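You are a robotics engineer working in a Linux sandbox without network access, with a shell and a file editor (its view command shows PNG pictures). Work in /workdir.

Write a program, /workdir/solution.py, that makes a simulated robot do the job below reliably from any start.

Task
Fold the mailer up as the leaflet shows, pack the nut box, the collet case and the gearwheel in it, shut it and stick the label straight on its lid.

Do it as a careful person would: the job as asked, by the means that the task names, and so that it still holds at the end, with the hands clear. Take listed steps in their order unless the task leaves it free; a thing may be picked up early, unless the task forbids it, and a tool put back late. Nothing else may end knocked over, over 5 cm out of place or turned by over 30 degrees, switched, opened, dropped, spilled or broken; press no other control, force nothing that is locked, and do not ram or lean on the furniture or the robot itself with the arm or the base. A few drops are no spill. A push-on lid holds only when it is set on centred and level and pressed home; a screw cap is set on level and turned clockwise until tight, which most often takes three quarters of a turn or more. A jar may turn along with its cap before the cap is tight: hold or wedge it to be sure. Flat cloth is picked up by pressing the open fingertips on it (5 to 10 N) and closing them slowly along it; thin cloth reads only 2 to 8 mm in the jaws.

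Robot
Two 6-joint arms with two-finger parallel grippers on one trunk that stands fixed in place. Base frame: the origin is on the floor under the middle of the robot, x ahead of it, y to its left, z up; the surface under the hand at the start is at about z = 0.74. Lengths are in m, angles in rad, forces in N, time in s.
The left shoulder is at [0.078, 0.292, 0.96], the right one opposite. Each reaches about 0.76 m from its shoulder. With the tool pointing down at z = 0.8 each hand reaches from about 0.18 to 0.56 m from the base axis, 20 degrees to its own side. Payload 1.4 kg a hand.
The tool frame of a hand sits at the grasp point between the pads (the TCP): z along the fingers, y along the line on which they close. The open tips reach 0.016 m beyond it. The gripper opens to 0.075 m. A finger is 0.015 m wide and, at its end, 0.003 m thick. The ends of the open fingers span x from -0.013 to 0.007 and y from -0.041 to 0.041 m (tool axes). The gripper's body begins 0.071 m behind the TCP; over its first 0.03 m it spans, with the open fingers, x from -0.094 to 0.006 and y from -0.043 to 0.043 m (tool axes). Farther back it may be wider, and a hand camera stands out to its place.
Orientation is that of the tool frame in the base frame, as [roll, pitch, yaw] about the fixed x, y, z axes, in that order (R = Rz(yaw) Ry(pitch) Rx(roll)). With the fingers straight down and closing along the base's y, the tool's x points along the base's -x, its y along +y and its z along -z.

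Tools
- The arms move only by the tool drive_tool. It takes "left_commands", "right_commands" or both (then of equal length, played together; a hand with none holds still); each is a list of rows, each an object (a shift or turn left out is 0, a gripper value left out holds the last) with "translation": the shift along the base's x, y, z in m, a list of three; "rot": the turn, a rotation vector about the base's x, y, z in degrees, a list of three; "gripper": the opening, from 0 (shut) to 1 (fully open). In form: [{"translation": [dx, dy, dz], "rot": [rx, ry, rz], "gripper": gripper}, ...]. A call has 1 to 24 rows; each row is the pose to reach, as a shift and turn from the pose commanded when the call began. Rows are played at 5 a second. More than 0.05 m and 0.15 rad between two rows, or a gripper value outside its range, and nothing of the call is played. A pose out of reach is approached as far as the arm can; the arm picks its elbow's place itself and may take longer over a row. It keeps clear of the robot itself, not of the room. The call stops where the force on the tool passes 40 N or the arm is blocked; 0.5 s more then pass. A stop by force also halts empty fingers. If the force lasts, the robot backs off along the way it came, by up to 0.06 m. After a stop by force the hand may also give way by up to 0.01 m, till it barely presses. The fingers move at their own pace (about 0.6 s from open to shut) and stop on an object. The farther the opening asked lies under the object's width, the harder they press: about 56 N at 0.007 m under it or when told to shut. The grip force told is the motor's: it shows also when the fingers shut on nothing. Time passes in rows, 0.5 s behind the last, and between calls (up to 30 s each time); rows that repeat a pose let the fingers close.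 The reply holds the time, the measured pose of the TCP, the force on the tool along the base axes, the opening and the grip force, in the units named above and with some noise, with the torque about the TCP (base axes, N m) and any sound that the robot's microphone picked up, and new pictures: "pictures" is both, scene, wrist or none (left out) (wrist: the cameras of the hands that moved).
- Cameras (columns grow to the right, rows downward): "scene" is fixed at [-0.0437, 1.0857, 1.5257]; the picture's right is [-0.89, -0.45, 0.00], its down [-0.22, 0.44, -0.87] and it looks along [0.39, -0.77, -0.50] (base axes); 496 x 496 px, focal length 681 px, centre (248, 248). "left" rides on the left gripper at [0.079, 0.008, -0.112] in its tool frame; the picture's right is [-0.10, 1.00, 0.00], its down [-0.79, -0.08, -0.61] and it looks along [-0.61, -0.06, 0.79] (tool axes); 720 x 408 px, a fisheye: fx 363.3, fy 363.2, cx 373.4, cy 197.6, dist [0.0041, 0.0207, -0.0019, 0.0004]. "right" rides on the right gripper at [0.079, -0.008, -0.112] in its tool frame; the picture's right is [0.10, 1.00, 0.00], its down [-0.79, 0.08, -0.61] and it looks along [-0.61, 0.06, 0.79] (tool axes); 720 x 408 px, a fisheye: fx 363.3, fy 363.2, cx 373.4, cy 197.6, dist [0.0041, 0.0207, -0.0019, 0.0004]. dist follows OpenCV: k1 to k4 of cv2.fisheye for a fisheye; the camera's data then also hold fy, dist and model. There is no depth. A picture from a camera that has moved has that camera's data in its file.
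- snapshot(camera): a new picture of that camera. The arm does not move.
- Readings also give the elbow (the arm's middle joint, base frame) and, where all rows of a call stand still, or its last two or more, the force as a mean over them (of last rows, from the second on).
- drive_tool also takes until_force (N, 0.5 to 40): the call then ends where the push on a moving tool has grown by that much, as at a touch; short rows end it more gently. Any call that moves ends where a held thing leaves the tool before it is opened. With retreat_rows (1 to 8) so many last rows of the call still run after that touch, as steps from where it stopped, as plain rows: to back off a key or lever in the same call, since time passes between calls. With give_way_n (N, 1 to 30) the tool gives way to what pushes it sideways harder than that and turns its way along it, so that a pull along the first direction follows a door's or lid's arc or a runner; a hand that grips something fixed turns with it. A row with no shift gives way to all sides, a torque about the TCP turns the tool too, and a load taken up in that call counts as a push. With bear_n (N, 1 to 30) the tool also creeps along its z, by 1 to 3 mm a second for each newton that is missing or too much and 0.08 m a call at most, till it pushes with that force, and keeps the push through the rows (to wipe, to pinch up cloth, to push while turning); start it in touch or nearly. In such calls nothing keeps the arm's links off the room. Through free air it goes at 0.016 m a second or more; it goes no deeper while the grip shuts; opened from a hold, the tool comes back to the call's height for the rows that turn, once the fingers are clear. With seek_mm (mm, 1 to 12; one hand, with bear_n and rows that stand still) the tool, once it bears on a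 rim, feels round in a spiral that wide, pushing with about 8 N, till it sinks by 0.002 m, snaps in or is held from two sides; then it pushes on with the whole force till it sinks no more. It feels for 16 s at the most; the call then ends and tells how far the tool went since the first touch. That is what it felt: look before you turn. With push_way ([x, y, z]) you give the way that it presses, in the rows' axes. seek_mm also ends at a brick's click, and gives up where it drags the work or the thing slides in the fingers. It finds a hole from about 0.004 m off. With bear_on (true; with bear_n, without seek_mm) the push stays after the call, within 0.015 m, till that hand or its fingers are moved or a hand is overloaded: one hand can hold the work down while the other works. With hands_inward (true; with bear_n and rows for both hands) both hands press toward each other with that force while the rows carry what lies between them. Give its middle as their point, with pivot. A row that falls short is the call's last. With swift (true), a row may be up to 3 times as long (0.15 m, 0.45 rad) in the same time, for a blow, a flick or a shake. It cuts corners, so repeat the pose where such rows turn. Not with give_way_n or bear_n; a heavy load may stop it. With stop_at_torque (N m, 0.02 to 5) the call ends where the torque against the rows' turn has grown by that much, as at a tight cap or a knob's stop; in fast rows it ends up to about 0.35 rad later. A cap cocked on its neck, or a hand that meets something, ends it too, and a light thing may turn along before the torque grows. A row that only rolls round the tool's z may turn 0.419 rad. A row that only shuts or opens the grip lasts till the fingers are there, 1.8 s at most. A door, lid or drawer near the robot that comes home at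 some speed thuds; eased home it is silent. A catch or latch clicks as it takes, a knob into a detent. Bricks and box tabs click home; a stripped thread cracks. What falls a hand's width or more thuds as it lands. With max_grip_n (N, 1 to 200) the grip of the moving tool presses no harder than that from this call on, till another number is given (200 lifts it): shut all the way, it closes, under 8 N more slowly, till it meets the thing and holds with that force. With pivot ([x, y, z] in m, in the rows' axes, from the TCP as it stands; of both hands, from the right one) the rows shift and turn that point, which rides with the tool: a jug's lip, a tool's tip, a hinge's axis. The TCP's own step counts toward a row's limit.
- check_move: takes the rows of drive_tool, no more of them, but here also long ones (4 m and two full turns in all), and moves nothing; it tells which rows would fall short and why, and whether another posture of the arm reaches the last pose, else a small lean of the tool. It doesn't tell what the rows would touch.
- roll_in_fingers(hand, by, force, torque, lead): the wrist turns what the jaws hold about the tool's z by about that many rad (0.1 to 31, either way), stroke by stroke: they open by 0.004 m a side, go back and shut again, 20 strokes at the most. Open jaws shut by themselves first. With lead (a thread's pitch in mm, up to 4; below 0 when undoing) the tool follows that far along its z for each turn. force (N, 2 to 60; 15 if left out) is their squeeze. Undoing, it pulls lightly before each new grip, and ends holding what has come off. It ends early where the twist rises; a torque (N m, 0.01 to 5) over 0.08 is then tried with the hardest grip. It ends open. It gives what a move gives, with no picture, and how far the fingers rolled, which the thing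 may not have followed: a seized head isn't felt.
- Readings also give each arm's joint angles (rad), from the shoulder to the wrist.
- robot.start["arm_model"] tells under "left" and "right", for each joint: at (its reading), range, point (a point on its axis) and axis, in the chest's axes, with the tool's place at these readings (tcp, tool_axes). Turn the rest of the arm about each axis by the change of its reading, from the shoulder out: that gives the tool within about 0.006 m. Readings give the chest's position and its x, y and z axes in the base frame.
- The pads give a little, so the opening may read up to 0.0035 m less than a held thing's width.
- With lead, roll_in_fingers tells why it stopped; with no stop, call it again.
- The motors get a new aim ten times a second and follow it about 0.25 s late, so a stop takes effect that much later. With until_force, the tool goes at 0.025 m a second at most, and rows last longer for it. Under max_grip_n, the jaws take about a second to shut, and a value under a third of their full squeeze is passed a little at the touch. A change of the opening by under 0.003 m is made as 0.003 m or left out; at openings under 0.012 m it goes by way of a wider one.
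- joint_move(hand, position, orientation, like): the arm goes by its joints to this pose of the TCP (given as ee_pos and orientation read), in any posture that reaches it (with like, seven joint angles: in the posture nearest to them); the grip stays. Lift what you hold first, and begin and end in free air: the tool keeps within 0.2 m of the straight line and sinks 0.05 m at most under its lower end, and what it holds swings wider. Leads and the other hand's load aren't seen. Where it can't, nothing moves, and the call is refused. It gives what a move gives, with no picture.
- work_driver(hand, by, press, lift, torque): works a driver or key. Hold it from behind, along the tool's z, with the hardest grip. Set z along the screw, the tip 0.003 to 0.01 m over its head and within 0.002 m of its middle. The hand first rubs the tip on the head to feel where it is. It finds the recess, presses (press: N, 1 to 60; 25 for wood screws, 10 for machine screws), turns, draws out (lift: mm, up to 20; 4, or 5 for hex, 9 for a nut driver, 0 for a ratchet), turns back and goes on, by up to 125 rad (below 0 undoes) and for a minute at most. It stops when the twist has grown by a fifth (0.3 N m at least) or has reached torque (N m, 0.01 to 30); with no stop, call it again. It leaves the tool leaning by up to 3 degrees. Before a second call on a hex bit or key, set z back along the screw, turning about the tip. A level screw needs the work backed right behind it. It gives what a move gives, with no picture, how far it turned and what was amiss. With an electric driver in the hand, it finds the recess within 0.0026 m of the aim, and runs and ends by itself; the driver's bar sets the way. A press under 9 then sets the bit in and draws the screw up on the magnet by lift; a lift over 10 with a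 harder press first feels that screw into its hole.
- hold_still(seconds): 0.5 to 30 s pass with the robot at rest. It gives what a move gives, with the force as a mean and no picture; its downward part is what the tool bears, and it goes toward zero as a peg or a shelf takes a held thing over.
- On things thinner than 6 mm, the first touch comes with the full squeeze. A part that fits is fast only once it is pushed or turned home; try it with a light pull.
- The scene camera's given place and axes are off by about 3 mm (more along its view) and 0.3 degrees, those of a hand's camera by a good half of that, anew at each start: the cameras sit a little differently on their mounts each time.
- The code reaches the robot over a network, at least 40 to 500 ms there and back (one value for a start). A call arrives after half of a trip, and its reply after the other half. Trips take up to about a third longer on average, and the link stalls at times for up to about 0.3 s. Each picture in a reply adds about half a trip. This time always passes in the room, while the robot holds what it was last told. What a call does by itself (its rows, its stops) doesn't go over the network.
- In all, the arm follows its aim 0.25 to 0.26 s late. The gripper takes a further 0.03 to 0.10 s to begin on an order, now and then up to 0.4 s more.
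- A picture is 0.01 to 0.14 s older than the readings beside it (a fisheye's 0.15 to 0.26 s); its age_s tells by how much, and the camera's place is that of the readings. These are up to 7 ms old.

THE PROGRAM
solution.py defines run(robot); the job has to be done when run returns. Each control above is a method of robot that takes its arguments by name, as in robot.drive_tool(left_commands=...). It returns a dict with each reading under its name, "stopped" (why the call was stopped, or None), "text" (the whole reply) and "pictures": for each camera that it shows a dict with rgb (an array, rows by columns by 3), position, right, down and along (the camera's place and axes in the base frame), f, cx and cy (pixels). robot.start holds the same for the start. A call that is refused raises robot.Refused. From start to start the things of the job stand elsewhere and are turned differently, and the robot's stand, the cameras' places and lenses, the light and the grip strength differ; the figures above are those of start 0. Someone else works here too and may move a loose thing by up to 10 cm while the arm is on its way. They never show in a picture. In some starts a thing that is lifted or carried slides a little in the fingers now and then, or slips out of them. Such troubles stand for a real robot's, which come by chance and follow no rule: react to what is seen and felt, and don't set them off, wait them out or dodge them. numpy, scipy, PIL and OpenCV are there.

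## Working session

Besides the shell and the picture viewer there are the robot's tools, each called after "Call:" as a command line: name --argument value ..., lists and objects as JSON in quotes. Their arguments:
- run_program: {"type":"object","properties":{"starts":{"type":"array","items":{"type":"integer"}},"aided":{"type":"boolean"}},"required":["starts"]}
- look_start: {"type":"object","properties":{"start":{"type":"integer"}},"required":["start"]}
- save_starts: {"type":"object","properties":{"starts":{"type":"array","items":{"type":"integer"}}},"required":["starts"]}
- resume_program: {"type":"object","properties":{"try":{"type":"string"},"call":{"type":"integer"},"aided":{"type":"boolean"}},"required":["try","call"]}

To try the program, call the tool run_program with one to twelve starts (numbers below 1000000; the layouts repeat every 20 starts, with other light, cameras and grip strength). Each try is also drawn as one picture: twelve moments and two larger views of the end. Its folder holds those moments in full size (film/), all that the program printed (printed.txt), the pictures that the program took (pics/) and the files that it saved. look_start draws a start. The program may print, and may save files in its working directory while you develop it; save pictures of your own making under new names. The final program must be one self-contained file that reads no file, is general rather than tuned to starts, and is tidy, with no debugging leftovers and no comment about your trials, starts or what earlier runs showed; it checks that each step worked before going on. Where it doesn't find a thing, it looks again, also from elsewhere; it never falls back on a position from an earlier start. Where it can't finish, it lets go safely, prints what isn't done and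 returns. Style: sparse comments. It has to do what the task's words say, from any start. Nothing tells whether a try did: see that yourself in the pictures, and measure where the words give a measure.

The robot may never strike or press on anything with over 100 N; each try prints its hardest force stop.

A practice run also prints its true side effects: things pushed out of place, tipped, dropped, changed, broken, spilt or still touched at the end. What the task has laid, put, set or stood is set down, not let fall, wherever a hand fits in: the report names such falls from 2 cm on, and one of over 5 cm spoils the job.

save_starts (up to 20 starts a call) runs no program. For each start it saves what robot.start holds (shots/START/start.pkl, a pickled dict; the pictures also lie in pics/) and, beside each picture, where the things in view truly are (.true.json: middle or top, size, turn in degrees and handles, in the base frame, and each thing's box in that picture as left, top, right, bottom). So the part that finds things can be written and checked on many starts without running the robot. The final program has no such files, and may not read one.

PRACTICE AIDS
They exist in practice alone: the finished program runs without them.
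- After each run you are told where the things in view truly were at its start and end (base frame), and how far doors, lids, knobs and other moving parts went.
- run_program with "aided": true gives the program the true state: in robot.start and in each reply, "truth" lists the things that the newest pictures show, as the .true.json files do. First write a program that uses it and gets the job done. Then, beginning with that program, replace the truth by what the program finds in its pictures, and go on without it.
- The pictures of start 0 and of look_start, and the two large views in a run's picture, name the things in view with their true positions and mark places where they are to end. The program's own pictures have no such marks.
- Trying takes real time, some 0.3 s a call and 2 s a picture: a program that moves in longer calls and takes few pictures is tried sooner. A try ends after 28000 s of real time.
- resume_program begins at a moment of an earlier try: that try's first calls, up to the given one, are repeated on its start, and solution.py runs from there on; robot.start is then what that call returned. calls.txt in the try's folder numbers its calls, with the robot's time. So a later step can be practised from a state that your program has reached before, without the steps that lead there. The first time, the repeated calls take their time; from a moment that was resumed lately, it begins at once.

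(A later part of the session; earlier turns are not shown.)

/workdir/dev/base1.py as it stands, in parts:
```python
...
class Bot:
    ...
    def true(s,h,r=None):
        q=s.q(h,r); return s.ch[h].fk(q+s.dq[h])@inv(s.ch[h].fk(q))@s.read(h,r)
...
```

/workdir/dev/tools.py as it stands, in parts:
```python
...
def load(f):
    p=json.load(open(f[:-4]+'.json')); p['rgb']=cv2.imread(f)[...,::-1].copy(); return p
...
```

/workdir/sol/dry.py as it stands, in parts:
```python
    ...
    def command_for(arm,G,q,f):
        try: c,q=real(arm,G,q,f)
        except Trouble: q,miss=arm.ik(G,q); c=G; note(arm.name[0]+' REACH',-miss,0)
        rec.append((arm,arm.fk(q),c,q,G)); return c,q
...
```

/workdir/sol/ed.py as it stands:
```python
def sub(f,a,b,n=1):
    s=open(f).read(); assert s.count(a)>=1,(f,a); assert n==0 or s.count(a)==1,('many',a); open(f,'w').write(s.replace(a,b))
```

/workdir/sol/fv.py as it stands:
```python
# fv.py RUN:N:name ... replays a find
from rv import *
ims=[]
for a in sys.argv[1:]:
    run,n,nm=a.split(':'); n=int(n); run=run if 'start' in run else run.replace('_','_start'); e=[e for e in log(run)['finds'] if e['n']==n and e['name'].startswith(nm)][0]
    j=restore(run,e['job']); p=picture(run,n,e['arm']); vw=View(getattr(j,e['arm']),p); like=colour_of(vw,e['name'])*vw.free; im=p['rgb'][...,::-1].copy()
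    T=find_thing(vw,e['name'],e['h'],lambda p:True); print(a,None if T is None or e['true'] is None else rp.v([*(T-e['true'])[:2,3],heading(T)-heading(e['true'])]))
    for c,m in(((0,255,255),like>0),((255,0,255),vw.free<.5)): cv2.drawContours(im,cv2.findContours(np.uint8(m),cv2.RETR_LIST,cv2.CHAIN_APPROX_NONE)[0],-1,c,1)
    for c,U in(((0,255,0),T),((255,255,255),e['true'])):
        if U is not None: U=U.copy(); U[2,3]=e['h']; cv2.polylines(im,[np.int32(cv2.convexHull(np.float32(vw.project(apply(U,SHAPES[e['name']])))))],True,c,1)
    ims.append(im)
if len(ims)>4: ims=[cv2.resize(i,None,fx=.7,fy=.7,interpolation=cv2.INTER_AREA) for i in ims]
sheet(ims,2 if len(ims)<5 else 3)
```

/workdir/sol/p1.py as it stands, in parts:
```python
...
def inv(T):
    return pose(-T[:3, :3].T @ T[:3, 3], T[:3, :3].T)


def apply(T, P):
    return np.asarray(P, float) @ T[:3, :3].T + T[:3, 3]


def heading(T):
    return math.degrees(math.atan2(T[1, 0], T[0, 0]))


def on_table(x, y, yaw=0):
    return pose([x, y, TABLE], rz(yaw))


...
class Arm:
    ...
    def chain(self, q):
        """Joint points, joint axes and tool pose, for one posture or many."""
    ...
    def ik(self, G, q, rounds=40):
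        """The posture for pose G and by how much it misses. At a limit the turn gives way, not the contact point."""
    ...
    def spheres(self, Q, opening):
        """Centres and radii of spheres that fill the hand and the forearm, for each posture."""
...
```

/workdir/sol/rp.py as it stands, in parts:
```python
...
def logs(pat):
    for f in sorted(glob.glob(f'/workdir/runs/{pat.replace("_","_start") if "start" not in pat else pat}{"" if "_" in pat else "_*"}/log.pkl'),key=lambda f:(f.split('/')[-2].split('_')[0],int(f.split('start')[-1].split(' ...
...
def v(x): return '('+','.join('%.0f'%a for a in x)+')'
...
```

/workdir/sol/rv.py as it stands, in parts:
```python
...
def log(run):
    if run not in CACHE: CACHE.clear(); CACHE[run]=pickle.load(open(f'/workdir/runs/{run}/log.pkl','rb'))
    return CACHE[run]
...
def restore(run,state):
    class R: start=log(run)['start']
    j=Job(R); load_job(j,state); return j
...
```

```bash
cd /workdir/sol; python3 rp.py 109_1 c 700 716 | cut -c1-230; python3 rp.py 109_12 c 856 878 | cut -c1-230; python3 rp.py 109_1 S 660 830 | cut -c1-900; python3 rp.py 109_12 S 800 980 | cut -c1-900;  python3 rv.py 109_1:714 109_13:739 109_12:877 109_12:878
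```

```text
== 109_start1 NOT DONE shutting the lid t2225
700 1864 shut_lid:1799  l(60,18,182) lag(-1,-1,-3) z184.2 f(0,0,0) o0  
701 1869 shut_lid:1801  l(-17,18,139) lag(-30,-2,-25) z163.1 f(-1,-0,-2) o0  
702 1872 shut_lid:1801  l(-17,18,139) lag(-1,-0,-5) z144.0 f(-1,-0,-2) o0  
703 1878 shut_lid:1805.travel:975  r(-89,-74,131) lag(-29,91,-29) z160.3 f(0,0,0) o0  
704 1882 shut_lid:1805.travel:975  r(-89,-74,131) lag(-1,1,-0) z131.6 f(0,0,0) o0  
705 1884 shut_lid:1806  r(-59,-24,111) lag(1,1,-0) z111.4 f(0,0,0) o0  
706 1890 shut_lid:1809  l(-38,18,110) lag(-6,1,-12) z122.1 f(-1,0,-2) o0 r(-45,-24,75) lag(-4,-0,-6) z80.2 f(1,-0,-0) o0  
707 1891 shut_lid:1809  l(-38,18,110) lag(-3,1,-5) z115.7 f(-1,0,-2) o0 r(-45,-24,75) lag(-2,-0,-1) z75.8 f(1,-0,-0) o0  
708 1892 shut_lid:1811  r(-85,-74,95) lag(-1,-1,0) z94.4 f(0,0,0) o0  
709 1894 shut_lid:1812  l(-45,18,91) lag(-4,1,-5) z95.7 f(0,0,-2) o0  
710 1896 shut_lid:1813  l(-45,18,106) lag(-3,0,-3) z108.2 f(0,0,0) o0  
711 1898 shut_lid:1814  l(-35,-0,114) lag(-0,0,-3) z117.4 f(0,0,0) o0  
712 1898 shut_lid:1815.press_lid:1820  l(-35,-0,100) lag(1,-1,-9) z109.0 f(0,0,0) o0  
713 1901 shut_lid:1815.press_lid:1821  l(-35,-0,72) lag(8,-1,-13) z85.7 f(0,0,-3) o0  
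714 1901  snap M(9,7,1,0) flap99 lid79 Lw99 Rw97 
715 1903 start_afresh:1229.back_off:1054  l(-35,-0,72) lag(7,-1,-14) z86.5 f(0,0,0) o0  
716 1905 start_afresh:1229.back_off:1055  l(-55,11,141) lag(-0,-1,5) z136.6 f(0,0,0) o0  
== 109_start12 time at shutting the lid t2503
856 2158 shut_lid:1798.travel:975  l(61,18,202) lag(-1,-0,-3) z204.7 f(0,0,0) o0  
857 2159 shut_lid:1799  l(61,18,182) lag(-1,-0,-2) z183.3 f(0,0,0) o0  
858 2165 shut_lid:1801  l(-17,18,139) lag(-29,-1,-24) z163.1 f(-1,-0,-2) o0  
859 2167 shut_lid:1801  l(-17,18,139) lag(-1,1,-3) z141.4 f(-1,-0,-2) o0  
860 2172 shut_lid:1805.travel:975  r(-91,-74,131) lag(-44,88,-18) z148.5 f(0,0,0) o0  
861 2178 shut_lid:1805.travel:975  r(-91,-74,131) lag(-0,1,2) z128.8 f(0,0,0) o0  
862 2179 shut_lid:1806  r(-61,-24,111) lag(0,3,3) z107.9 f(0,0,0) o0  
863 2185 shut_lid:1809  l(-38,18,110) lag(-7,1,-12) z121.9 f(-1,0,-2) o0 r(-46,-24,74) lag(-2,1,-4) z78.2 f(1,0,-0) o0  
864 2186 shut_lid:1809  l(-38,18,110) lag(-4,1,-6) z115.9 f(-1,0,-2) o0 r(-46,-24,74) lag(-2,2,0) z73.7 f(1,0,-0) o0  
865 2187 shut_lid:1811  r(-86,-74,94) lag(0,-3,1) z92.5 f(0,0,0) o0  
866 2189 shut_lid:1812  l(-45,18,91) lag(-1,-2,1) z89.7 f(0,0,-2) o0  
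867 2190 shut_lid:1813  l(-45,18,106) lag(-3,1,-0) z105.9 f(0,0,0) o0  
868 2192 shut_lid:1814  l(-35,0,114) lag(-0,0,-2) z116.1 f(0,0,0) o0  
869 2193 shut_lid:1815.press_lid:1820  l(-35,0,100) lag(3,-0,-4) z104.2 f(0,0,0) o0  
870 2196 shut_lid:1815.press_lid:1821  l(-35,0,72) lag(9,-2,5) z67.2 f(0,0,-3) o0  
871 2197 shut_lid:1815.press_lid:1824  l(-35,0,72) lag(13,-4,10) z62.9 f(0,0,-10) o0  
872 2197 press_lid:1825.wait:314 snap M(2,-2,1,0) Lw99 Rw94 
873 2202 press_lid:1825.wait:314 hold  
874 2203 shut_lid:1815.press_lid:1827  l(-35,0,108) lag(1,1,2) z105.6 f(0,0,0) o0  
875 2208 look:1013.travel:975  r(-20,-170,173) lag(55,-71,-6) z178.7 f(0,0,0) o0  
876 2214 look:1013.travel:975  r(-20,-170,173) lag(8,-18,2) z171.3 f(0,0,0) o0  
877 2216 look:1013.travel:975  r(-20,-170,173) lag(1,-1,0) z172.8 f(0,0,0) o0  
878 2216 look:1014.snap:985 snap M(3,-2,1,0) flap104 lid70 Lw99 Rw94 
== 109_start1 NOT DONE shutting the lid t2225
68 n664l 0.93 (-9,-5,-1) ; n677r 0.92 (-6,-7,-1) ; n693r 0.91 (-6,-6,-0) ; n721r 0.79 (-7,-6,0) ; n724l 0.82 (-10,-6,-1) ; n747r 0.83 (-8,-6,-0) ; n750l 0.82 (-9,-6,-1) ; n772r 0.80 (-9,-6,-1) lid 45/36; n785r 0.78 (-9,-7,0) flap 93/80; n797r 0.75 (-11,-9,0) flap 92/81; n809r 0.72 (-12,-11,-0) flap 92/81; n821r 0.74 (-11,-13,-0) flap 91/82
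== 109_start12 time at shutting the lid t2503
76 n804l 0.93 (-0,4,-1) ; n820l 0.92 (-0,3,-0) ; n833r 0.90 (2,2,0) ; n849r 0.92 (1,3,1) ; n878r 0.82 (1,2,-1) flap 98/104; n902r 0.78 (1,2,-1) flap 94/105 lid 46/65; n915r 0.84 (-1,-0,-1) flap 94/102 lid 65/75; n927r 0.83 (-0,0,0) flap 94/102 lid 66/75; n951r 0.77 (-1,-0,-1) flap 95/105 lid 49/64; n965r 0.80 (-2,-0,-0) flap 95/102 lid 50/75; n977r 0.92 (-3,0,0) flap 95/102Traceback (most recent call last):
  File "/workdir/sol/rv.py", line 29, in <module>
    f=sorted(glob.glob(f'/workdir/runs/{run}/pics/{num(run,n):03d}_*.png'))[0]; im=cv2.imread(f)
                                                   ~~~^^^^^^^
  File "/workdir/sol/rv.py", line 12, in num
    return a[1:][b.index(n)] if len(a)-1>=len(b) else a[b.index(n)]
                 ~~~~~~~^^^
ValueError: 877 is not in list
```

View /workdir/v/a.png

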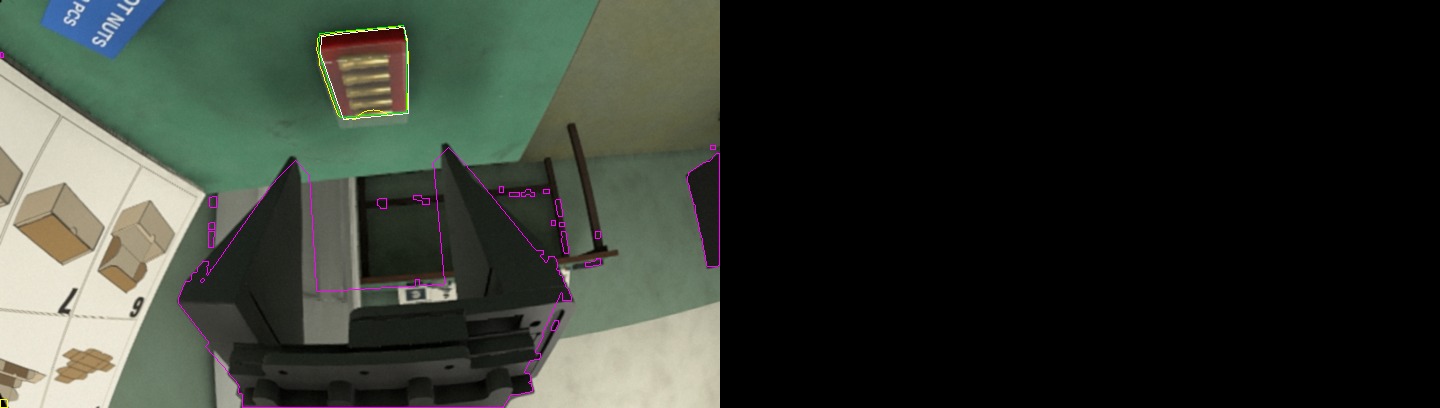

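```bash
cd /workdir/sol; python3 rv.py 109_1:714 109_12:872 109_12:878 109_12:977; python3 rp.py 109_12 c 965 980 | cut -c1-200
```

```text
109_start12 n878r 0.82 (1,2,-1) flap 98/104 flap104 lid70 front89 Lw99 Rw94 Lt88 Rt90 Ri90 Lo90 back91
109_start12 n977r 0.92 (-3,0,0) flap 95/102 Rt89 Rw93 Ro90 Ri90 flap102 lid75 front89 back91 Lw95 Lt88
== 109_start12 time at shutting the lid t2503
965 2461 look:1014.snap:985 snap M(15,1,2,0) Rw93 flap102 lid75 Lw95 
966 2466 hold_front:1462.travel:975  r(-55,-60,105) lag(3,20,-6) z111.2 f(0,0,0) o40  
967 2469 hold_front:1462.travel:975  r(-55,-60,105) lag(1,-1,0) z104.9 f(0,0,0) o40  
968 2470 bring_to:1409.hold_front:1463  r(-54,-45,57) lag(-7,-6,-12) z68.6 f(0,0,0) o40  
969 2474 hold_front:1464.pinch:1074  r(-54,-45,57) lag(-3,-8,-12) z68.8 f(0,0,0) o2  
970 2476 bring_to:1409.hold_front:1467  r(-54,-45,59) lag(-11,-8,-10) z69.0 f(0,0,0) o2  
971 2477 bring_to:1409.hold_front:1468  r(-54,-45,57) lag(-11,-7,-10) z66.9 f(0,0,-8) o2  
972 2478 bring_to:1410.release:1040  r(-54,-45,57) lag(-13,-8,-13) z69.2 f(0,0,0) o2  
973 2480 bring_to:1410.release:1042  r(-54,-45,57) lag(-9,-8,-11) z68.1 f(0,0,0) o32  
974 2481 bring_to:1410.release:1043  r(-55,-78,122) lag(2,2,3) z118.5 f(0,0,0) o32  
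975 2486 look:1013.travel:975  r(-50,-130,172) lag(5,-15,27) z144.9 f(0,0,0) o0  
976 2490 look:1013.travel:975  r(-50,-130,172) lag(0,1,-0) z171.7 f(0,0,0) o0  
977 2490 look:1014.snap:985 snap M(15,-1,1,0) Rw93 flap102 lid75 Lw95 
978 2496 hold_front:1462.travel:975  r(-55,-60,105) lag(4,18,-5) z110.3 f(0,0,0) o40  
979 2498 hold_front:1462.travel:975  r(-55,-60,105) lag(0,1,1) z104.2 f(0,0,0) o40  
980 2500 bring_to:1409.hold_front:1463  r(-54,-45,57) lag(-9,-6,-12) z68.7 f(0,0,0) o40  
```

View /workdir/v/a.png

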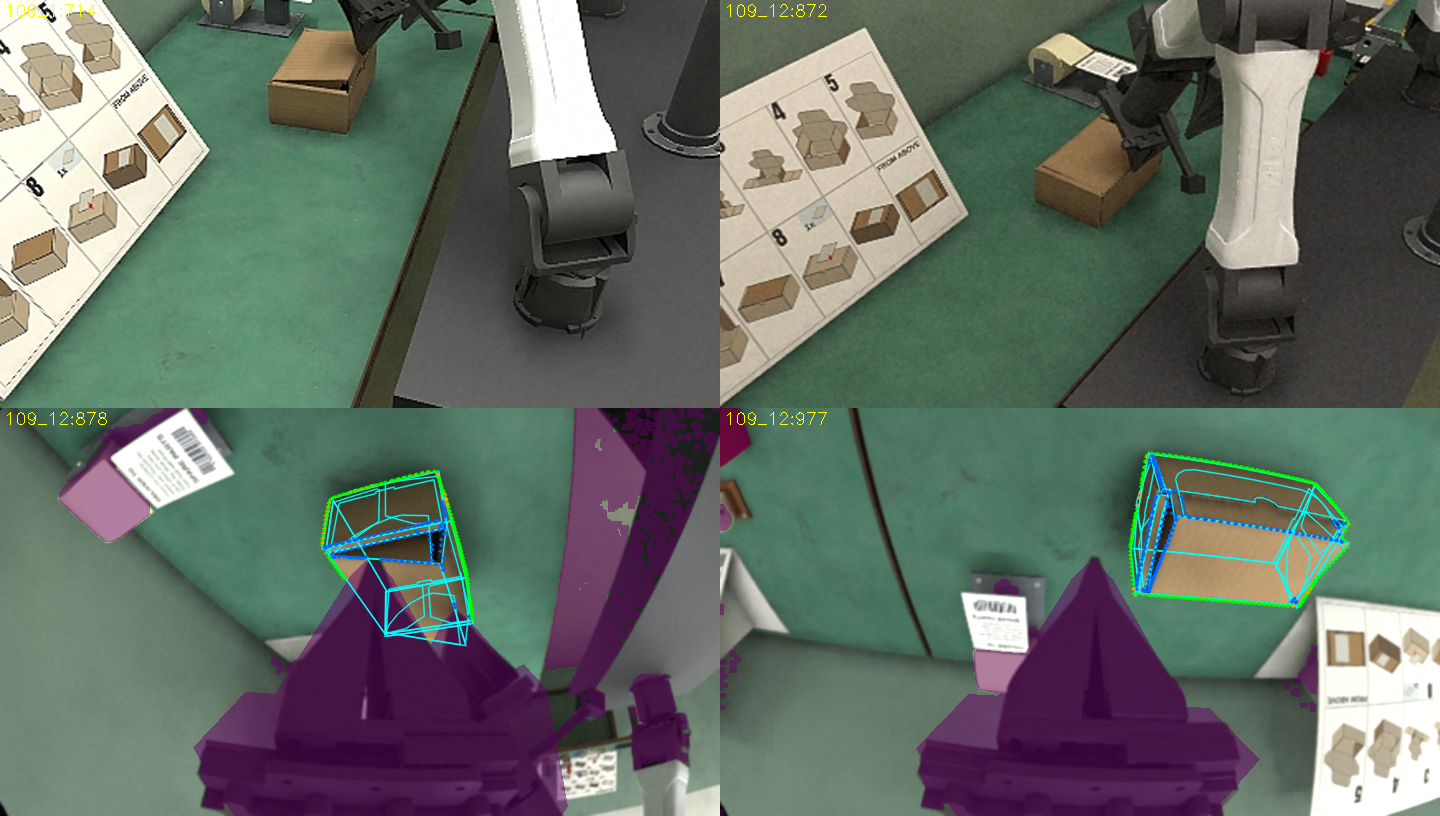

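```bash
cd /workdir/sol; cat > t38.py <<'E'
import sys; from rp import *
for name,L in logs(sys.argv[1]):
    last={}
    for c in L['calls']:
        m=[t for t in c['truth'] or [] if t['name']=='mailer']
        if not m: continue
        F=on_table(1e3*m[0]['centre'][0],1e3*m[0]['centre'][1],m[0]['yaw']+90)
        for t in c['truth']:
            if t['name'] in('nut box','collet case','gearwheel','label'):
                p=apply(inv(F),1e3*np.array(t['centre']))
                if abs(p[0])<60 and abs(p[1])<90: last[t['name']]=v([*p,(t['yaw']-heading(F)+90)%180-90])+(f" tilt{t['tilt']:.0f}" if t.get('tilt',0)>3 else '')
    if last: print(name,last)
E
python3 t38.py 109; python3 - <<'E'
import json,glob
for t in json.load(open(glob.glob('/workdir/shots/0/pics/*scene*.true.json')[0])):
    if 'mailer' not in t['name'] or t['name'] in('mailer','mailer lid'): print(t)
E
```

```text
109_start1 {'gearwheel': '(0,2,11,-43)', 'collet case': '(-13,-44,11,-8)', 'nut box': '(-6,49,11,12)'}
109_start5 {'gearwheel': '(18,-8,11,-71)', 'collet case': '(20,-55,11,0)', 'nut box': '(-2,37,11,10)'}
109_start10 {'gearwheel': '(13,-12,11,37)', 'collet case': '(11,-52,11,-5)', 'nut box': '(-0,34,11,11)'}
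109_start12 {'gearwheel': '(5,4,11,76)', 'collet case': '(-4,-46,11,-4)', 'nut box': '(-4,44,11,9)'}
109_start13 {'gearwheel': '(-3,3,11,55)', 'collet case': '(-12,-44,11,-8)', 'nut box': '(-9,48,11,11)'}Traceback (most recent call last):
  File "<stdin>", line 3, in <module>
TypeError: string indices must be integers, not 'str'
```

```bash
cd /workdir/sol; python3 fv.py 109_17:23:gea 109_2:656:gea; python3 rp.py 109_17 f 0 60; python3 rp.py 109_6 a; python3 rp.py 109_6 c 95 110 | cut -c1-330
```

```text
109_17:23:gea (-100,-38,172)
109_2:656:gea None
== 109_start17 NOT DONE clearing the bench for the blank t314
n1 nut (-25,10,2); n1 col (-15,-0,4); n1 gea (-18,5); n1 lab none; n2 nut (7,4,-1); n2 col none; n2 gea (4,3); n5 nut none; n5 col none; n5 gea none; n5 lab (-3,-0,89); n7 nut none; n7 col (2,4,-2); n7 gea none; n7 lab none; n9 nut (2,5,-6); n9 col (1,3,-2); n9 gea none; n9 lab (-6,0,89); n13 nut (6,1,-2); n13 col none; n13 gea (4,-0); n15 nut none; n15 col none; n15 gea none; n17 nut none; n17 col none; n17 gea (7,-4); n21 nut (5,-2,-2); n21 col none; n21 gea (2,-2); n23 gea none; n36 nut (4,-2,-2); n36 col none; n36 gea (2,-1); n38 gea none; n51 nut (4,-2,-1); n51 col none; n51 gea (2,-0); n53 gea none
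== 109_start6 NOT DONE raising the front wall t524
0@0  | 1@20  | 2@33  !!right hand out of reach,..m; short by 0.006 m and 0.017 rad) @pry:1110.travel:975 n41 | 2@56  !!right hand out of reach,..rm; short by 0.01 m and 0.035 rad) @pry:1110.travel:975 n63 | 2@78  !!right hand out of reach,..m; short by 0.005 m and 0.017 rad) @pry:1110.travel:975 n85 | 2@100  !!right hand out of reach,..m; short by 0.011 m and 0.035 rad) @pry:1110.travel:975 n107 | 2@122  !!right hand out of reach,..m; short by 0.007 m and 0.017 rad) @pry:1110.travel:975 n129 | 2@144 front9 | 2@179 front18
== 109_start6 NOT DONE raising the front wall t524
95 255 look:1013.travel:975  r(-20,-170,173) lag(-1,-1,2) z171.5 f(0,0,0) o0  
96 255 look:1014.snap:985 snap M(1,13,0,0)  
97 260 stand_by:982.travel:975  r(-91,-293,234) lag(1,-1,2) z232.1 f(0,0,0) o0  
98 265 look:1013.travel:975  l(-20,170,173) lag(1,-1,-1) z173.8 f(0,0,0) o0  
99 266 look:1013.travel:975  l(-20,170,173) lag(1,-1,-1) z173.7 f(0,0,0) o0  
100 266 look:1014.snap:985 snap M(1,6,1,0)  
101 272 press:1065.travel:975  l(24,38,53) lag(-1,-27,-28) z81.2 f(0,0,0) o0  
102 274 press:1065.travel:975  l(24,38,53) lag(-0,-2,-2) z55.0 f(0,0,0) o0  
103 276 raise_front:1477.press:1066  l(20,24,16) lag(-1,-2,-4) z20.2 f(0,0,0) o0  
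104 278 raise_front:1477.press:1069  l(20,24,9) lag(2,-4,1) z8.7 f(0,0,-4) o0  
105 280 raise_front:1477.press:1070  l(20,24,9) lag(2,-6,6) z3.8 f(0,0,-22) o0  
106 285 pry:1110.travel:975  r(-126,-34,35) lag(-43,82,-74) z109.3 f(0,0,0) o36  
107 288 pry:1110.travel:975  r(-126,-34,35) lag(-10,13,-15) z49.6 f(0,0,0) o36  
108 288  snap M(2,6,1,0)  
109 290 start_afresh:1229.back_off:1054  l(18,30,4) lag(-0,0,0) z3.9 f(0,0,0) o0  
110 292 start_afresh:1229.back_off:1055  l(27,60,67) lag(16,-7,59) z7.7 f(0,0,0) o0  
```

View /workdir/v/a.png

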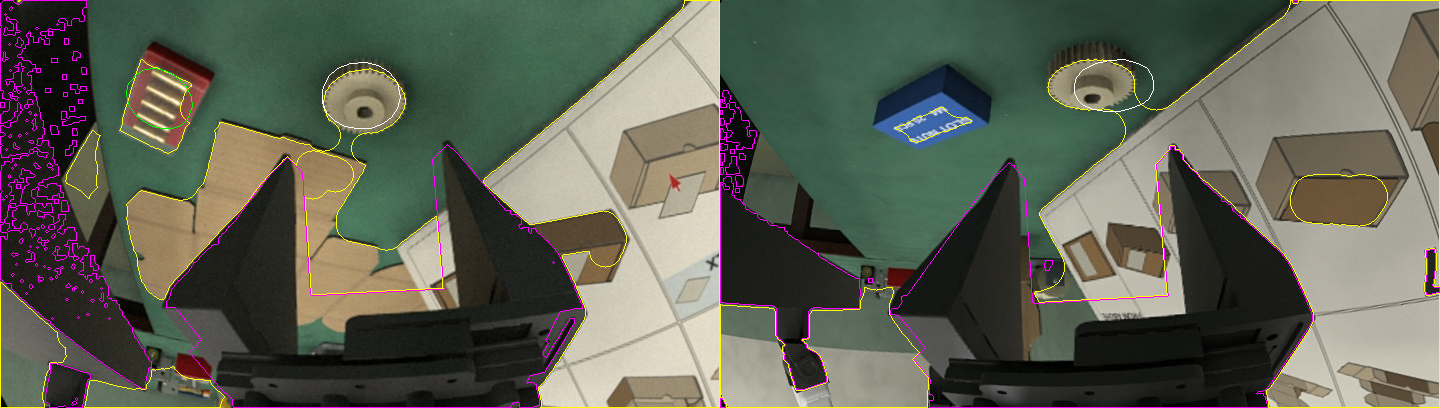

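```bash
cd /workdir/sol; python3 - <<'E'
from rp import *
for name,L in logs('109'):
    for a in L['acts']:
        t=a['trouble']
        if t and ('reach' in t or 'stopped' in t): print(name[4:],t[:175])
E
sed -n 38,43p /workdir/runs/109_start6/calls.txt | cut -c1-400; python3 rp.py 109_6 c 160 215 | cut -c1-160 | grep -v travel; python3 rp.py 109_13 c 116 124 | cut -c1-200
```

```text
start0 stopped in row 7 (right hand): the force on the tool passed its limit at 46 N (the readings are from after the stop); the commanded pose is now the me @fold_side:1651.latch:16
start2 stopped in row 5 (left hand): the arm was blocked; the commanded pose is now the measured one @fold_side:1651.latch:1690 n534
start6 right hand out of reach, approached as far as the arm can: row 9 (row 9: the arm would meet the other arm; short by 0.006 m and 0.017 rad) @raise_front:1479.pry:1110.travel:97
start6 right hand out of reach, approached as far as the arm can: row 9 (row 9: the arm would meet the other arm; short by 0.01 m and 0.035 rad) @raise_front:1479.pry:1110.travel:975
start6 right hand out of reach, approached as far as the arm can: row 11 (row 11: the arm would meet the other arm; short by 0.005 m and 0.017 rad) @raise_front:1479.pry:1110.travel:
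start6 right hand out of reach, approached as far as the arm can: row 11 (row 11: the arm would meet the other arm; short by 0.011 m and 0.035 rad) @raise_front:1479.pry:1110.travel:
start6 right hand out of reach, approached as far as the arm can: row 9 (row 9: the arm would meet the other arm; short by 0.007 m and 0.017 rad) @raise_front:1479.pry:1110.travel:97
start7 stopped in row 2 (left hand): the force on the tool passed its limit at 40 N (the readings are from after the stop); the commanded pose is now the mea @fold_side:1651.latch:16
start12 stopped in row 1 (right hand): the arm was blocked (hand on something outside); the commanded pose is now the measured one @fold_side:1651.latch:1691 n369
start13 stopped in row 6 (left hand): the arm was blocked (hand on something outside); the commanded pose is now the measured one @raise_back:1504.press:1070 n122
start13 stopped in row 6 (left hand): the arm was blocked (hand on something outside); the commanded pose is now the measured one @raise_back:1504.press:1070 n140
start13 stopped in row 6 (left hand): the arm was blocked (hand on something outside); the commanded pose is now the measured one @raise_back:1504.press:1070 n158
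start18 stopped in row 1 (right hand): the force on the tool passed its limit at 41 N (the readings are from after the stop); the commanded pose is now the me @fold_side:1651.latch:16
38 103.0 s drive_tool
39 105.0 s drive_tool
40 110.6 s drive_tool
41 113.1 s drive_tool
42 113.3 s snapshot
43 115.0 s drive_tool
== 109_start6 NOT DONE raising the front wall t524
160 433 look:1014.snap:985 snap M(7,11,1,0)  
163 445 raise_front:1477.press:1066  l(20,24,16) lag(-1,0,-3) z19.7 f(0,0,0) o1  
164 446 raise_front:1477.press:1069  l(20,24,9) lag(2,-3,-0) z9.5 f(0,0,-4) o0  
165 448 raise_front:1477.press:1070  l(20,24,9) lag(2,-7,6) z3.9 f(0,0,-22) o0  
168 456 raise_front:1479.pry:1111  r(-123,-34,6) lag(-0,-2,-0) z6.2 f(0,0,0) o36  
169 459 raise_front:1479.pry:1112  r(-123,-34,0) lag(3,1,0) z-0.4 f(0,0,-4) o36  
170 460 raise_front:1479.pry:1115  r(-119,-34,-0) lag(-4,-1,-1) z0.6 f(6,1,-3) o36  
171 462 raise_front:1479.pry:1115  r(-112,-34,-0) lag(-0,-1,-2) z1.2 f(10,2,-2) o37  
172 466 raise_front:1479.pry:1118  r(-89,-34,49) lag(-43,-23,-8) z57.4 f(7,2,-4) o36  
173 466 pry:1119.wait:314 snap M(3,7,1,0) front9 
174 469 pry:1119.wait:314 hold  
175 470 raise_front:1479.pry:1120  r(-87,-34,51) lag(-1,0,-1) z52.0 f(0,0,0) o36  
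176 472 raise_front:1479.pry:1121  r(-126,-34,63) lag(2,0,3) z60.2 f(0,0,0) o36  
179 480 look:1014.snap:985 snap M(3,7,1,0) front9 
180 482 press:1064.release:1040  l(19,23,9) lag(1,-3,-1) z10.3 f(0,0,0) o1  
181 483 press:1064.release:1043  l(27,54,77) lag(0,-1,5) z71.4 f(0,0,0) o1  
183 488 raise_front:1481.press:1066  l(20,68,16) lag(-2,1,-3) z19.1 f(0,0,0) o1  
184 489 raise_front:1481.press:1069  l(20,68,9) lag(2,-3,0) z8.6 f(0,0,-4) o0  
185 491 raise_front:1481.press:1070  l(20,68,9) lag(4,-6,5) z3.9 f(0,0,-22) o0  
188 500 raise_front:1486  r(-130,-48,11) lag(-2,0,-2) z12.3 f(0,0,0) o60  
189 501 raise_front:1487  r(-116,-48,11) lag(-0,-1,-2) z12.8 f(5,2,0) o60  
190 505 raise_front:1489  r(-65,-48,65) lag(-23,-11,-7) z72.1 f(3,1,-1) o60  
191 507 overfold:1103.follow:1093  r(-10,-48,27) lag(-12,4,3) z23.8 f(2,-0,-3) o60  
192 507 overfold:1104.wait:314 snap M(9,3,5,0)  
193 516 overfold:1104.wait:314 hold  
194 518 raise_front:1492  r(-70,-48,46) lag(1,0,2) z44.2 f(0,0,0) o60  
195 520 raise_front:1493  r(-70,-48,116) lag(2,1,3) z113.6 f(0,0,0) o60  
197 524 look:1014.snap:985 snap M(9,3,5,0) front18 
== 109_start13 NOT DONE shutting the lid t2200
116 301 stand_by:982.travel:975  r(-14,-269,234) lag(-2,-16,5) z229.0 f(0,0,0) o0  
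117 302 stand_by:982.travel:975  r(-14,-269,234) lag(-1,-0,0) z233.8 f(0,0,0) o0  
118 308 press:1065.travel:975  l(146,28,54) lag(38,-77,-66) z119.4 f(0,0,0) o0  
119 311 press:1065.travel:975  l(146,28,54) lag(-1,-1,-1) z55.1 f(0,0,0) o0  
120 312 raise_back:1504.press:1066  l(150,18,15) lag(1,-1,-1) z15.3 f(0,0,0) o0  
121 314 raise_back:1504.press:1069  l(150,18,8) lag(3,-5,0) z7.5 f(0,0,-4) o0  
122 316 raise_back:1504.press:1070  l(150,18,8) lag(1,-3,-2) z9.8 f(0,0,-20) o0  stopped in row 6 (left hand): the arm was blocked (hand on something outside); the commanded pose is now the measured o
123 316  snap M(-2,4,1,0) front87 
124 318 start_afresh:1229.back_off:1054  l(149,21,10) lag(1,-1,1) z9.1 f(0,0,0) o0  
```

```bash
cd /workdir/sol; cat > t39.py <<'E'
from rv import *
def gaps(run,n):
    L=log(run); c=[c for c in L['calls'] if c['n']==n][0]; j=restore(run,[a for a in L['acts'] if a['n']<=n][-1]['cp']); S={}
    for a in j.arms:
        d=c['arms'][a.name[0]]; a.contact=d['contact']; a.q=d['q']; T,q=a.command_for(d['goal'],d['q'],d['force']); qa=a.ik(T,q)[0]
        P=a.chain(qa)[0]; cs,r=a.spheres([qa],d['opening']); cm,_=a.spheres([q],d['opening']); S[a.name]=(cs[0],cm[0],r,apply(inv(c['frame']),T[:3,3]),P)
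    o=[]
    for i,k,t in((0,0,'cmd-cmd'),(1,0,'true-cmd')):
        D=cdist(S['left'][i],S['right'][k])-S['left'][2][:,None]-S['right'][2]; a,b=np.unravel_index(D.argmin(),D.shape); o.append(f'{t} {D.min():.0f} l{a} r{b}')
    print(run,n,*o,'lcmd',rp.v(S['left'][3]),'box',rp.v(c['frame'][:2,3]))
for run in ('109_start6','109_start16','109_start0','109_start5','109_start13'):
    C=[c for c in log(run)['calls'] if c['where'][:1] and c['where'][0].startswith('raise_front') and 'pry' in ''.join(c['where'])]
    seen=[c['n'] for c in C if 'travel' in c['where'][-1]]
    for n in [n for n in seen if n+1 not in seen][:6]: gaps(run,n)
E
export OMP_NUM_THREADS=1 OPENBLAS_NUM_THREADS=1; python3 t39.py; python3 rp.py 109 a 2 2 | cut -c1-300 | grep -v ==
```

```text
109_start6 41 cmd-cmd 73 l46 r38 true-cmd 60 l45 r38 lcmd (-10,87,-69) box (450,-30)
109_start6 63 cmd-cmd 70 l46 r38 true-cmd 59 l45 r38 lcmd (-9,86,-68) box (449,-25)
109_start6 85 cmd-cmd 67 l46 r38 true-cmd 58 l45 r38 lcmd (-9,85,-67) box (449,-20)
109_start6 107 cmd-cmd 62 l46 r38 true-cmd 55 l45 r38 lcmd (-7,83,-66) box (448,-13)
109_start6 129 cmd-cmd 54 l46 r38 true-cmd 49 l46 r38 lcmd (-5,81,-65) box (447,-8)
109_start6 167 cmd-cmd 81 l24 r17 true-cmd 73 l27 r22 lcmd (-19,103,-69) box (440,-60)
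109_start16 53 cmd-cmd 70 l44 r24 true-cmd 62 l27 r23 lcmd (-13,77,-68) box (442,-58)
109_start0 40 cmd-cmd 75 l24 r17 true-cmd 71 l30 r23 lcmd (-22,94,-69) box (433,-62)
109_start5 54 cmd-cmd 57 l24 r23 true-cmd 68 l30 r23 lcmd (-6,82,-36) box (346,44)
109_start5 68 cmd-cmd 57 l24 r23 true-cmd 68 l30 r23 lcmd (-7,81,-36) box (346,45)
109_start13 67 cmd-cmd 92 l24 r23 true-cmd 72 l30 r23 lcmd (-27,128,-81) box (385,-159)
2@19 front12 | 2@52 front88^146 Rfe-13 Lfe-13
2@61 front9 | 2@96 front87^146 Lfe-13 Rfe-13
2@36  | 2@88  | 2@102 front11 | 2@116 front88^146 Rfe-13 Lfe-13
2@33 front8 | 2@66 front38^70 | 2@80 Lfe-6 Rfe-6 front85^142
2@33  !!right hand out of reach,..m; short by 0.006 m and 0.017 rad) @pry:1110.travel:975 n41 | 2@56  !!right hand out of reach,..rm; short by 0.01 m and 0.035 rad) @pry:1110.travel:975 n63 | 2@78  !!right hand out of reach,..m; short by 0.005 m and 0.017 rad) @pry:1110.travel:975 n85 | 2@100  !!rig
2@63 front10 | 2@82  | 2@100 front88^147 Rfe-13 Lfe-13
2@49 front20^44 | 2@98 front85^143 Rfe-8 Lfe-8
2@51 front10 | 2@99  | 2@117 front87^145 Rfe-13 Lfe-13
2@20 front9 | 2@79 front88^148 Rfe-15 Lfe-15
2@32 front10 | 2@65  | 2@83 Rfe-13 front87^146 Lfe-13

2@34  | 2@97  | 2@111 front5 | 2@125 front35^65 | 2@139 front66^113 | 2@159 Rfe-12 front87^145 Lfe-12
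```

```bash
cd /workdir/sol; cat >> t39.py <<'E'
E
python3 - <<'E'
from rv import *
for run,n in(('109_start6',41),('109_start6',167),('109_start16',53),('109_start0',40)):
    L=log(run); c=[c for c in L['calls'] if c['n']==n][0]; j=restore(run,[a for a in L['acts'] if a['n']<=n][-1]['cp'])
    for a in j.arms:
        d=c['arms'][a.name[0]]; print(run[4:],a.name,[rp.v(p) for p in a.chain(d['q'])[0][1:5]],rp.v(d['pose'][:3,3]),np.degrees(d['q']))
print(np.degrees(j.left.limits).T)
E
python3 rv.py 109_6:42 109_6:173
```

```text
start6 left ['(78,292,960)', '(309,191,1039)', '(534,93,979)', '(570,77,905)'] (478,8,755) [ 23.6  72.6  45.   62.7  42.9 -73.6]
start6 right ['(73,-285,960)', '(172,-164,1173)', '(308,0,1038)', '(340,38,970)'] (337,-45,799) [ 50.4  36.3  99.7  36.3  95.8 -30.9]
start6 left ['(78,291,960)', '(286,184,1082)', '(491,80,977)', '(538,55,912)'] (461,-17,754) [ 27.1  62.5  65.9  40.1  44.6 -55.4]
start6 right ['(74,-286,960)', '(158,-195,1193)', '(293,-52,1036)', '(328,-14,970)'] (331,-91,796) [ 46.8  27.9 114.4  28.1  94.3 -45.1]
start16 left ['(77,290,960)', '(288,168,1063)', '(494,48,981)', '(540,22,916)'] (466,-17,749) [ 30.1  67.1  55.5  46.5  48.1 -56.8]
start16 right ['(74,-285,960)', '(167,-189,1188)', '(306,-44,1035)', '(339,-9,966)'] (330,-79,796) [ 46.2  30.5 110.5  31.7  95.4 -37.8]
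start0 left ['(77,290,960)', '(278,175,1088)', '(474,62,977)', '(522,34,915)'] (453,-20,753) [ 29.9  61.1  68.7  36.6  47.2 -50.6]
start0 right ['(74,-285,960)', '(154,-198,1196)', '(287,-55,1035)', '(320,-19,968)'] (324,-92,796) [ 47.2  26.8 116.5  28.3  96.5 -46.7]
[[-143.4  -83.4   22.9  -83.4    6.6 -113.4]
 [ 168.4  113.4  170.4   83.4  173.4  113.4]]
```

View /workdir/v/a.png

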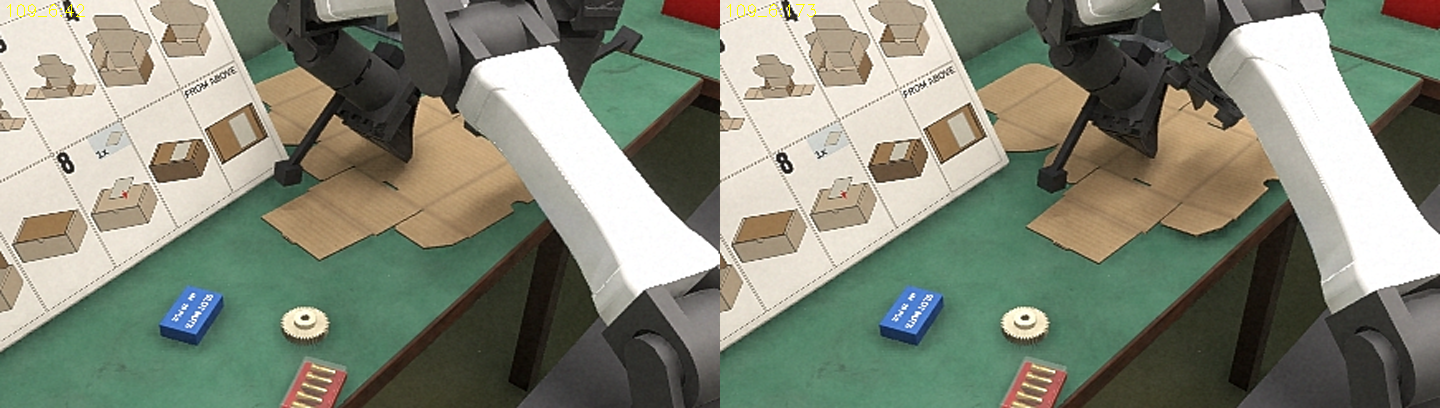

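```bash
cd /workdir/sol; cat > t40.py <<'E'
import sys; from rp import *
for name,L in logs(sys.argv[1]):
    first={}; o=[]
    for c in L['calls']:
        for t in c['truth'] or []:
            if 'mailer' in t['name'] or t['name'] in('nut box','collet case','gearwheel') or 'centre' not in t: continue
            p=1e3*np.array(t['centre']); k=(t['name'],)
            if k in first and np.linalg.norm(p-first[k][0])>3: o.append(f"{t['name']} n{first[k][1]}-{c['n']} {v(p-first[k][0])}")
            first[k]=p,c['n']
    if o: print(name,o[:6])
E
python3 t40.py 109; python3 rp.py 109_2 a 0 9 | cut -c1-900
```

```text
109_start2 ['label n514-535 (0,0,4)', 'label n535-549 (0,0,-4)', 'label n565-577 (-28,-62,-64)', 'leaflet n153-653 (7,2,0)']
== 109_start2 NOT DONE packing the gearwheel t1950
0@0  | 1@22  | 2@36  | 2@88  | 2@102 front11 | 2@116 front88^146 Rfe-13 Lfe-13 | 3@138 Rw11^29 | 3@174 back41^82 Rw0 | 3@202 back141 Rbe-10 Rw16 | 4@221 back75 Rbe142 | 5@267 Rbe84 front82 Rfe133 | 6@278 back83 Rfe78 | 6@296 Rt14 Ri34 | 6@316 Ri154 | 6@336 Ro50 Rt6 Ri92 | 6@350 Rbe89 Ro89 Rfe89 | 6@364 back87 front88 Rw9 | 7@391 Rt89 Lbe52^112 | 7@426 Lbe88^149 | 8@437 Lfe83^141 | 9@448 Li35 Lt15 | 9@462 Li92^154 Lt24 | 9@484 Lt12 Lo33 | 9@498 Lfe90 Lo90 | 9@514 Li83^119 Lt34^59 Lo51^90 !!stopped in row 5 (left h..anded pose is now the measured one @fold_side:1651.latch:1690 n534 | 9@552 Li96 Lt84
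```

```bash
cd /workdir/sol; python3 rp.py 109_2 c 562 600 | cut -c1-150 | awk 'NR%1==0' | sed 's/fold_side:[0-9]*\.//' ; python3 rv.py 109_2:535 109_2:508 109_2:577 109_2:630
```

```text
== 109_start2 NOT DONE packing the gearwheel t1950
562 1465 bring_to:1410.release:1043  r(-53,-78,122) lag(2,-3,2) z120.3 f(0,0,0) o32  
563 1470 look:1013.travel:975  r(-50,-130,172) lag(2,-1,2) z169.2 f(0,0,0) o0  
564 1471 look:1013.travel:975  r(-50,-130,172) lag(1,-1,2) z169.5 f(0,0,0) o0  
565 1471 look:1014.snap:985 snap M(24,0,-6,0) Rw9 Li83 
566 1477 hold_front:1462.travel:975  r(-53,-60,105) lag(1,2,-0) z105.3 f(0,0,0) o40  
567 1478 hold_front:1462.travel:975  r(-53,-60,105) lag(1,0,1) z104.1 f(0,0,0) o40  
568 1480 bring_to:1409.hold_front:1463  r(-52,-45,57) lag(-1,1,-0) z57.1 f(0,0,0) o40  
569 1483 hold_front:1464.pinch:1074  r(-52,-45,57) lag(1,-2,0) z56.3 f(0,0,0) o3  
570 1485 bring_to:1409.hold_front:1467  r(-53,-45,59) lag(-6,-2,-2) z60.6 f(0,0,0) o3  
571 1487 bring_to:1409.hold_front:1468  r(-52,-45,57) lag(-6,-2,-4) z60.2 f(0,0,-1) o3  
572 1488 bring_to:1410.release:1040  r(-52,-45,57) lag(-6,-2,-4) z60.3 f(0,0,0) o3  
573 1490 bring_to:1410.release:1042  r(-52,-45,57) lag(-3,-1,-2) z58.4 f(0,0,0) o32  
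574 1491 bring_to:1410.release:1043  r(-53,-78,122) lag(1,-3,2) z120.2 f(0,0,0) o32  
575 1496 look:1013.travel:975  r(-50,-130,172) lag(1,-1,3) z169.0 f(0,0,0) o0  
576 1497 look:1013.travel:975  r(-50,-130,172) lag(1,-1,3) z169.0 f(0,0,0) o0  
577 1497 look:1014.snap:985 snap M(26,-4,-7,0) Rw9 Li83 
578 1503 hold_front:1462.travel:975  r(-52,-60,105) lag(1,2,-0) z105.5 f(0,0,0) o40  
579 1504 hold_front:1462.travel:975  r(-52,-60,105) lag(1,1,0) z104.7 f(0,0,0) o40  
580 1506 bring_to:1409.hold_front:1463  r(-52,-45,57) lag(-1,2,-1) z57.6 f(0,0,0) o40  
581 1510 hold_front:1464.pinch:1074  r(-52,-45,57) lag(-0,0,1) z56.0 f(0,0,0) o3  
582 1512 bring_to:1409.hold_front:1467  r(-52,-45,59) lag(-7,-1,-2) z60.3 f(0,0,0) o3  
583 1513 bring_to:1409.hold_front:1468  r(-52,-45,57) lag(-7,-0,-2) z58.7 f(0,0,-1) o3  
584 1514 bring_to:1410.release:1040  r(-52,-45,57) lag(-7,-1,-2) z58.7 f(0,0,0) o3  
585 1516 bring_to:1410.release:1042  r(-52,-45,57) lag(-4,-0,-2) z58.3 f(0,0,0) o32  
586 1518 bring_to:1410.release:1043  r(-52,-78,122) lag(1,-2,1) z120.4 f(0,0,0) o32  
587 1523 look:1013.travel:975  r(-50,-130,172) lag(1,-1,2) z169.9 f(0,0,0) o0  
588 1524 look:1013.travel:975  r(-50,-130,172) lag(1,-1,2) z169.9 f(0,0,0) o0  
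589 1524 look:1014.snap:985 snap M(28,-6,-7,0) Rw9 Li83 
590 1530 hold_front:1462.travel:975  r(-52,-60,105) lag(1,2,0) z104.9 f(0,0,0) o40  
591 1531 hold_front:1462.travel:975  r(-52,-60,105) lag(0,1,1) z104.4 f(0,0,0) o40  
592 1533 bring_to:1409.hold_front:1463  r(-52,-45,57) lag(-0,1,-0) z56.9 f(0,0,0) o40  
593 1536 hold_front:1464.pinch:1074  r(-52,-45,57) lag(1,0,1) z55.9 f(0,0,0) o3  
594 1538 bring_to:1409.hold_front:1467  r(-52,-45,59) lag(-7,-1,-1) z60.1 f(0,0,0) o3  
595 1539 bring_to:1409.hold_front:1468  r(-52,-45,57) lag(-7,-0,-3) z59.4 f(0,0,-1) o3  
596 1541 bring_to:1410.release:1040  r(-52,-45,57) lag(-7,-0,-3) z59.5 f(0,0,0) o3  
597 1543 bring_to:1410.release:1042  r(-52,-45,57) lag(-6,0,-2) z58.9 f(0,0,0) o32  
598 1544 bring_to:1410.release:1043  r(-52,-78,122) lag(1,-3,2) z120.3 f(0,0,0) o32  
599 1550 look:1013.travel:975  r(-50,-130,172) lag(1,-1,2) z169.8 f(0,0,0) o0  
600 1550 look:1013.travel:975  r(-50,-130,172) lag(1,-1,2) z169.8 f(0,0,0) o0  Traceback (most recent call last):
  File "/workdir/sol/rv.py", line 29, in <module>
    f=sorted(glob.glob(f'/workdir/runs/{run}/pics/{num(run,n):03d}_*.png'))[0]; im=cv2.imread(f)
                                                   ~~~^^^^^^^
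  File "/workdir/sol/rv.py", line 12, in num
    return a[1:][b.index(n)] if len(a)-1>=len(b) else a[b.index(n)]
                 ~~~~~~~^^^
ValueError: 508 is not in list
```

View /workdir/v/a.png

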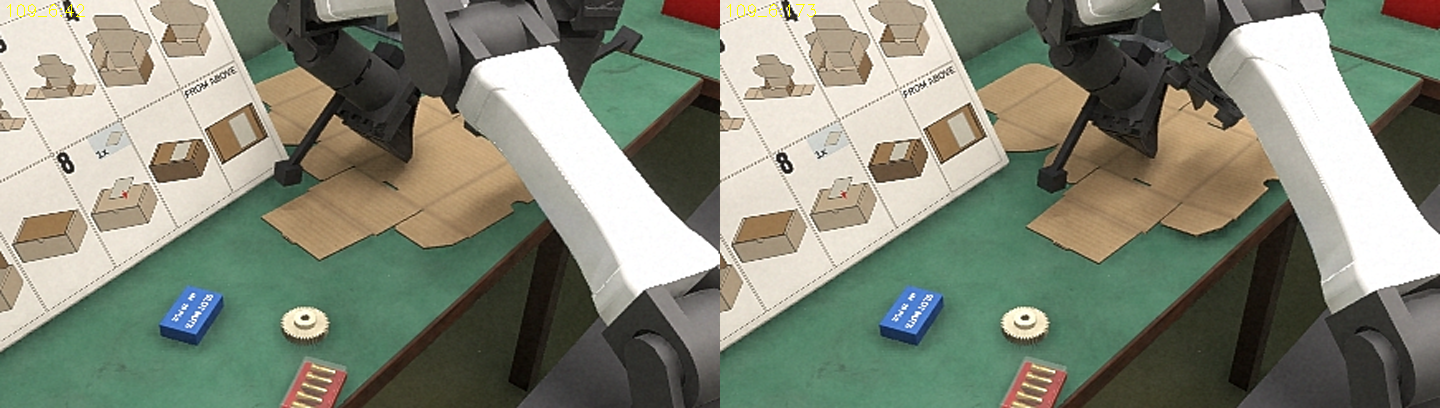

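```bash
cd /workdir/sol; python3 - <<'E'
import ed
ed.sub('rv.py',"""        else:
            f=sorted""","""        else:
            n=min((c['n'] for c in log(run)['calls'] if c['pic']),key=lambda k:abs(k-n)); a+=f'>{n}'
            f=sorted""")
E
python3 rv.py 109_2:535 109_2:510 109_2:565 109_2:577; python3 - <<'E'
from rp import *
for name,L in logs('109_2'):
    for c in L['calls']:
        if c['truth'] and 380<c['n']<640:
            m={t['name']:t for t in c['truth']}
            if 'mailer' in m: print(c['n'],v(1e3*np.array(m['mailer']['centre'][:2])),'%.0f'%(m['mailer']['yaw']+90),v(c['frame'][:2,3]),end='; ')
    print(L['last']['job']['bench'][:2,3],[v(1e3*np.array(t['centre'])) for t in L['calls'][4]['truth'] if 'label' in t['name']])
E
```

```text
109_start2 n565r 0.92 (-13,-5,-1) Li 93/83 Rw9 Rt89 Ro90 Ri90 front90 back88 Li83
109_start2 n577r 0.92 (-13,-4,-0) Li 91/83 Rw9 Rt89 Ro90 Ri90 front90 back89 Li83
391 (360,-79) 1 (351,-82); 408 (373,-261) -3 (356,-273); 420 (378,-264) -2 (361,-265); 426 (378,-264) -2 (361,-265); 431 (378,-264) -2 (363,-267); 437 (378,-264) -2 (363,-267); 442 (379,-264) -2 (364,-267); 448 (379,-264) -2 (364,-267); 455 (379,-264) -2 (364,-268); 460 (379,-264) -2 (364,-268); 462 (379,-264) -2 (364,-268); 479 (379,-264) -2 (365,-268); 484 (379,-264) -2 (365,-268); 493 (379,-264) -2 (365,-269); 498 (379,-264) -2 (365,-269); 509 (379,-264) -2 (365,-269); 514 (379,-264) -2 (365,-269); 535 (390,-266) -2 (365,-269); 549 (390,-266) -2 (365,-269); 552 (390,-266) -2 (379,-271); 565 (380,-273) -6 (356,-273); 577 (382,-277) -7 (356,-273); 589 (384,-279) -7 (356,-273); 601 (385,-280) -7 (356,-273); 630 (397,-287) -5 (371,-281); Traceback (most recent call last):
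  File "<stdin>", line 7, in <module>
TypeError: 'NoneType' object is not iterable
```

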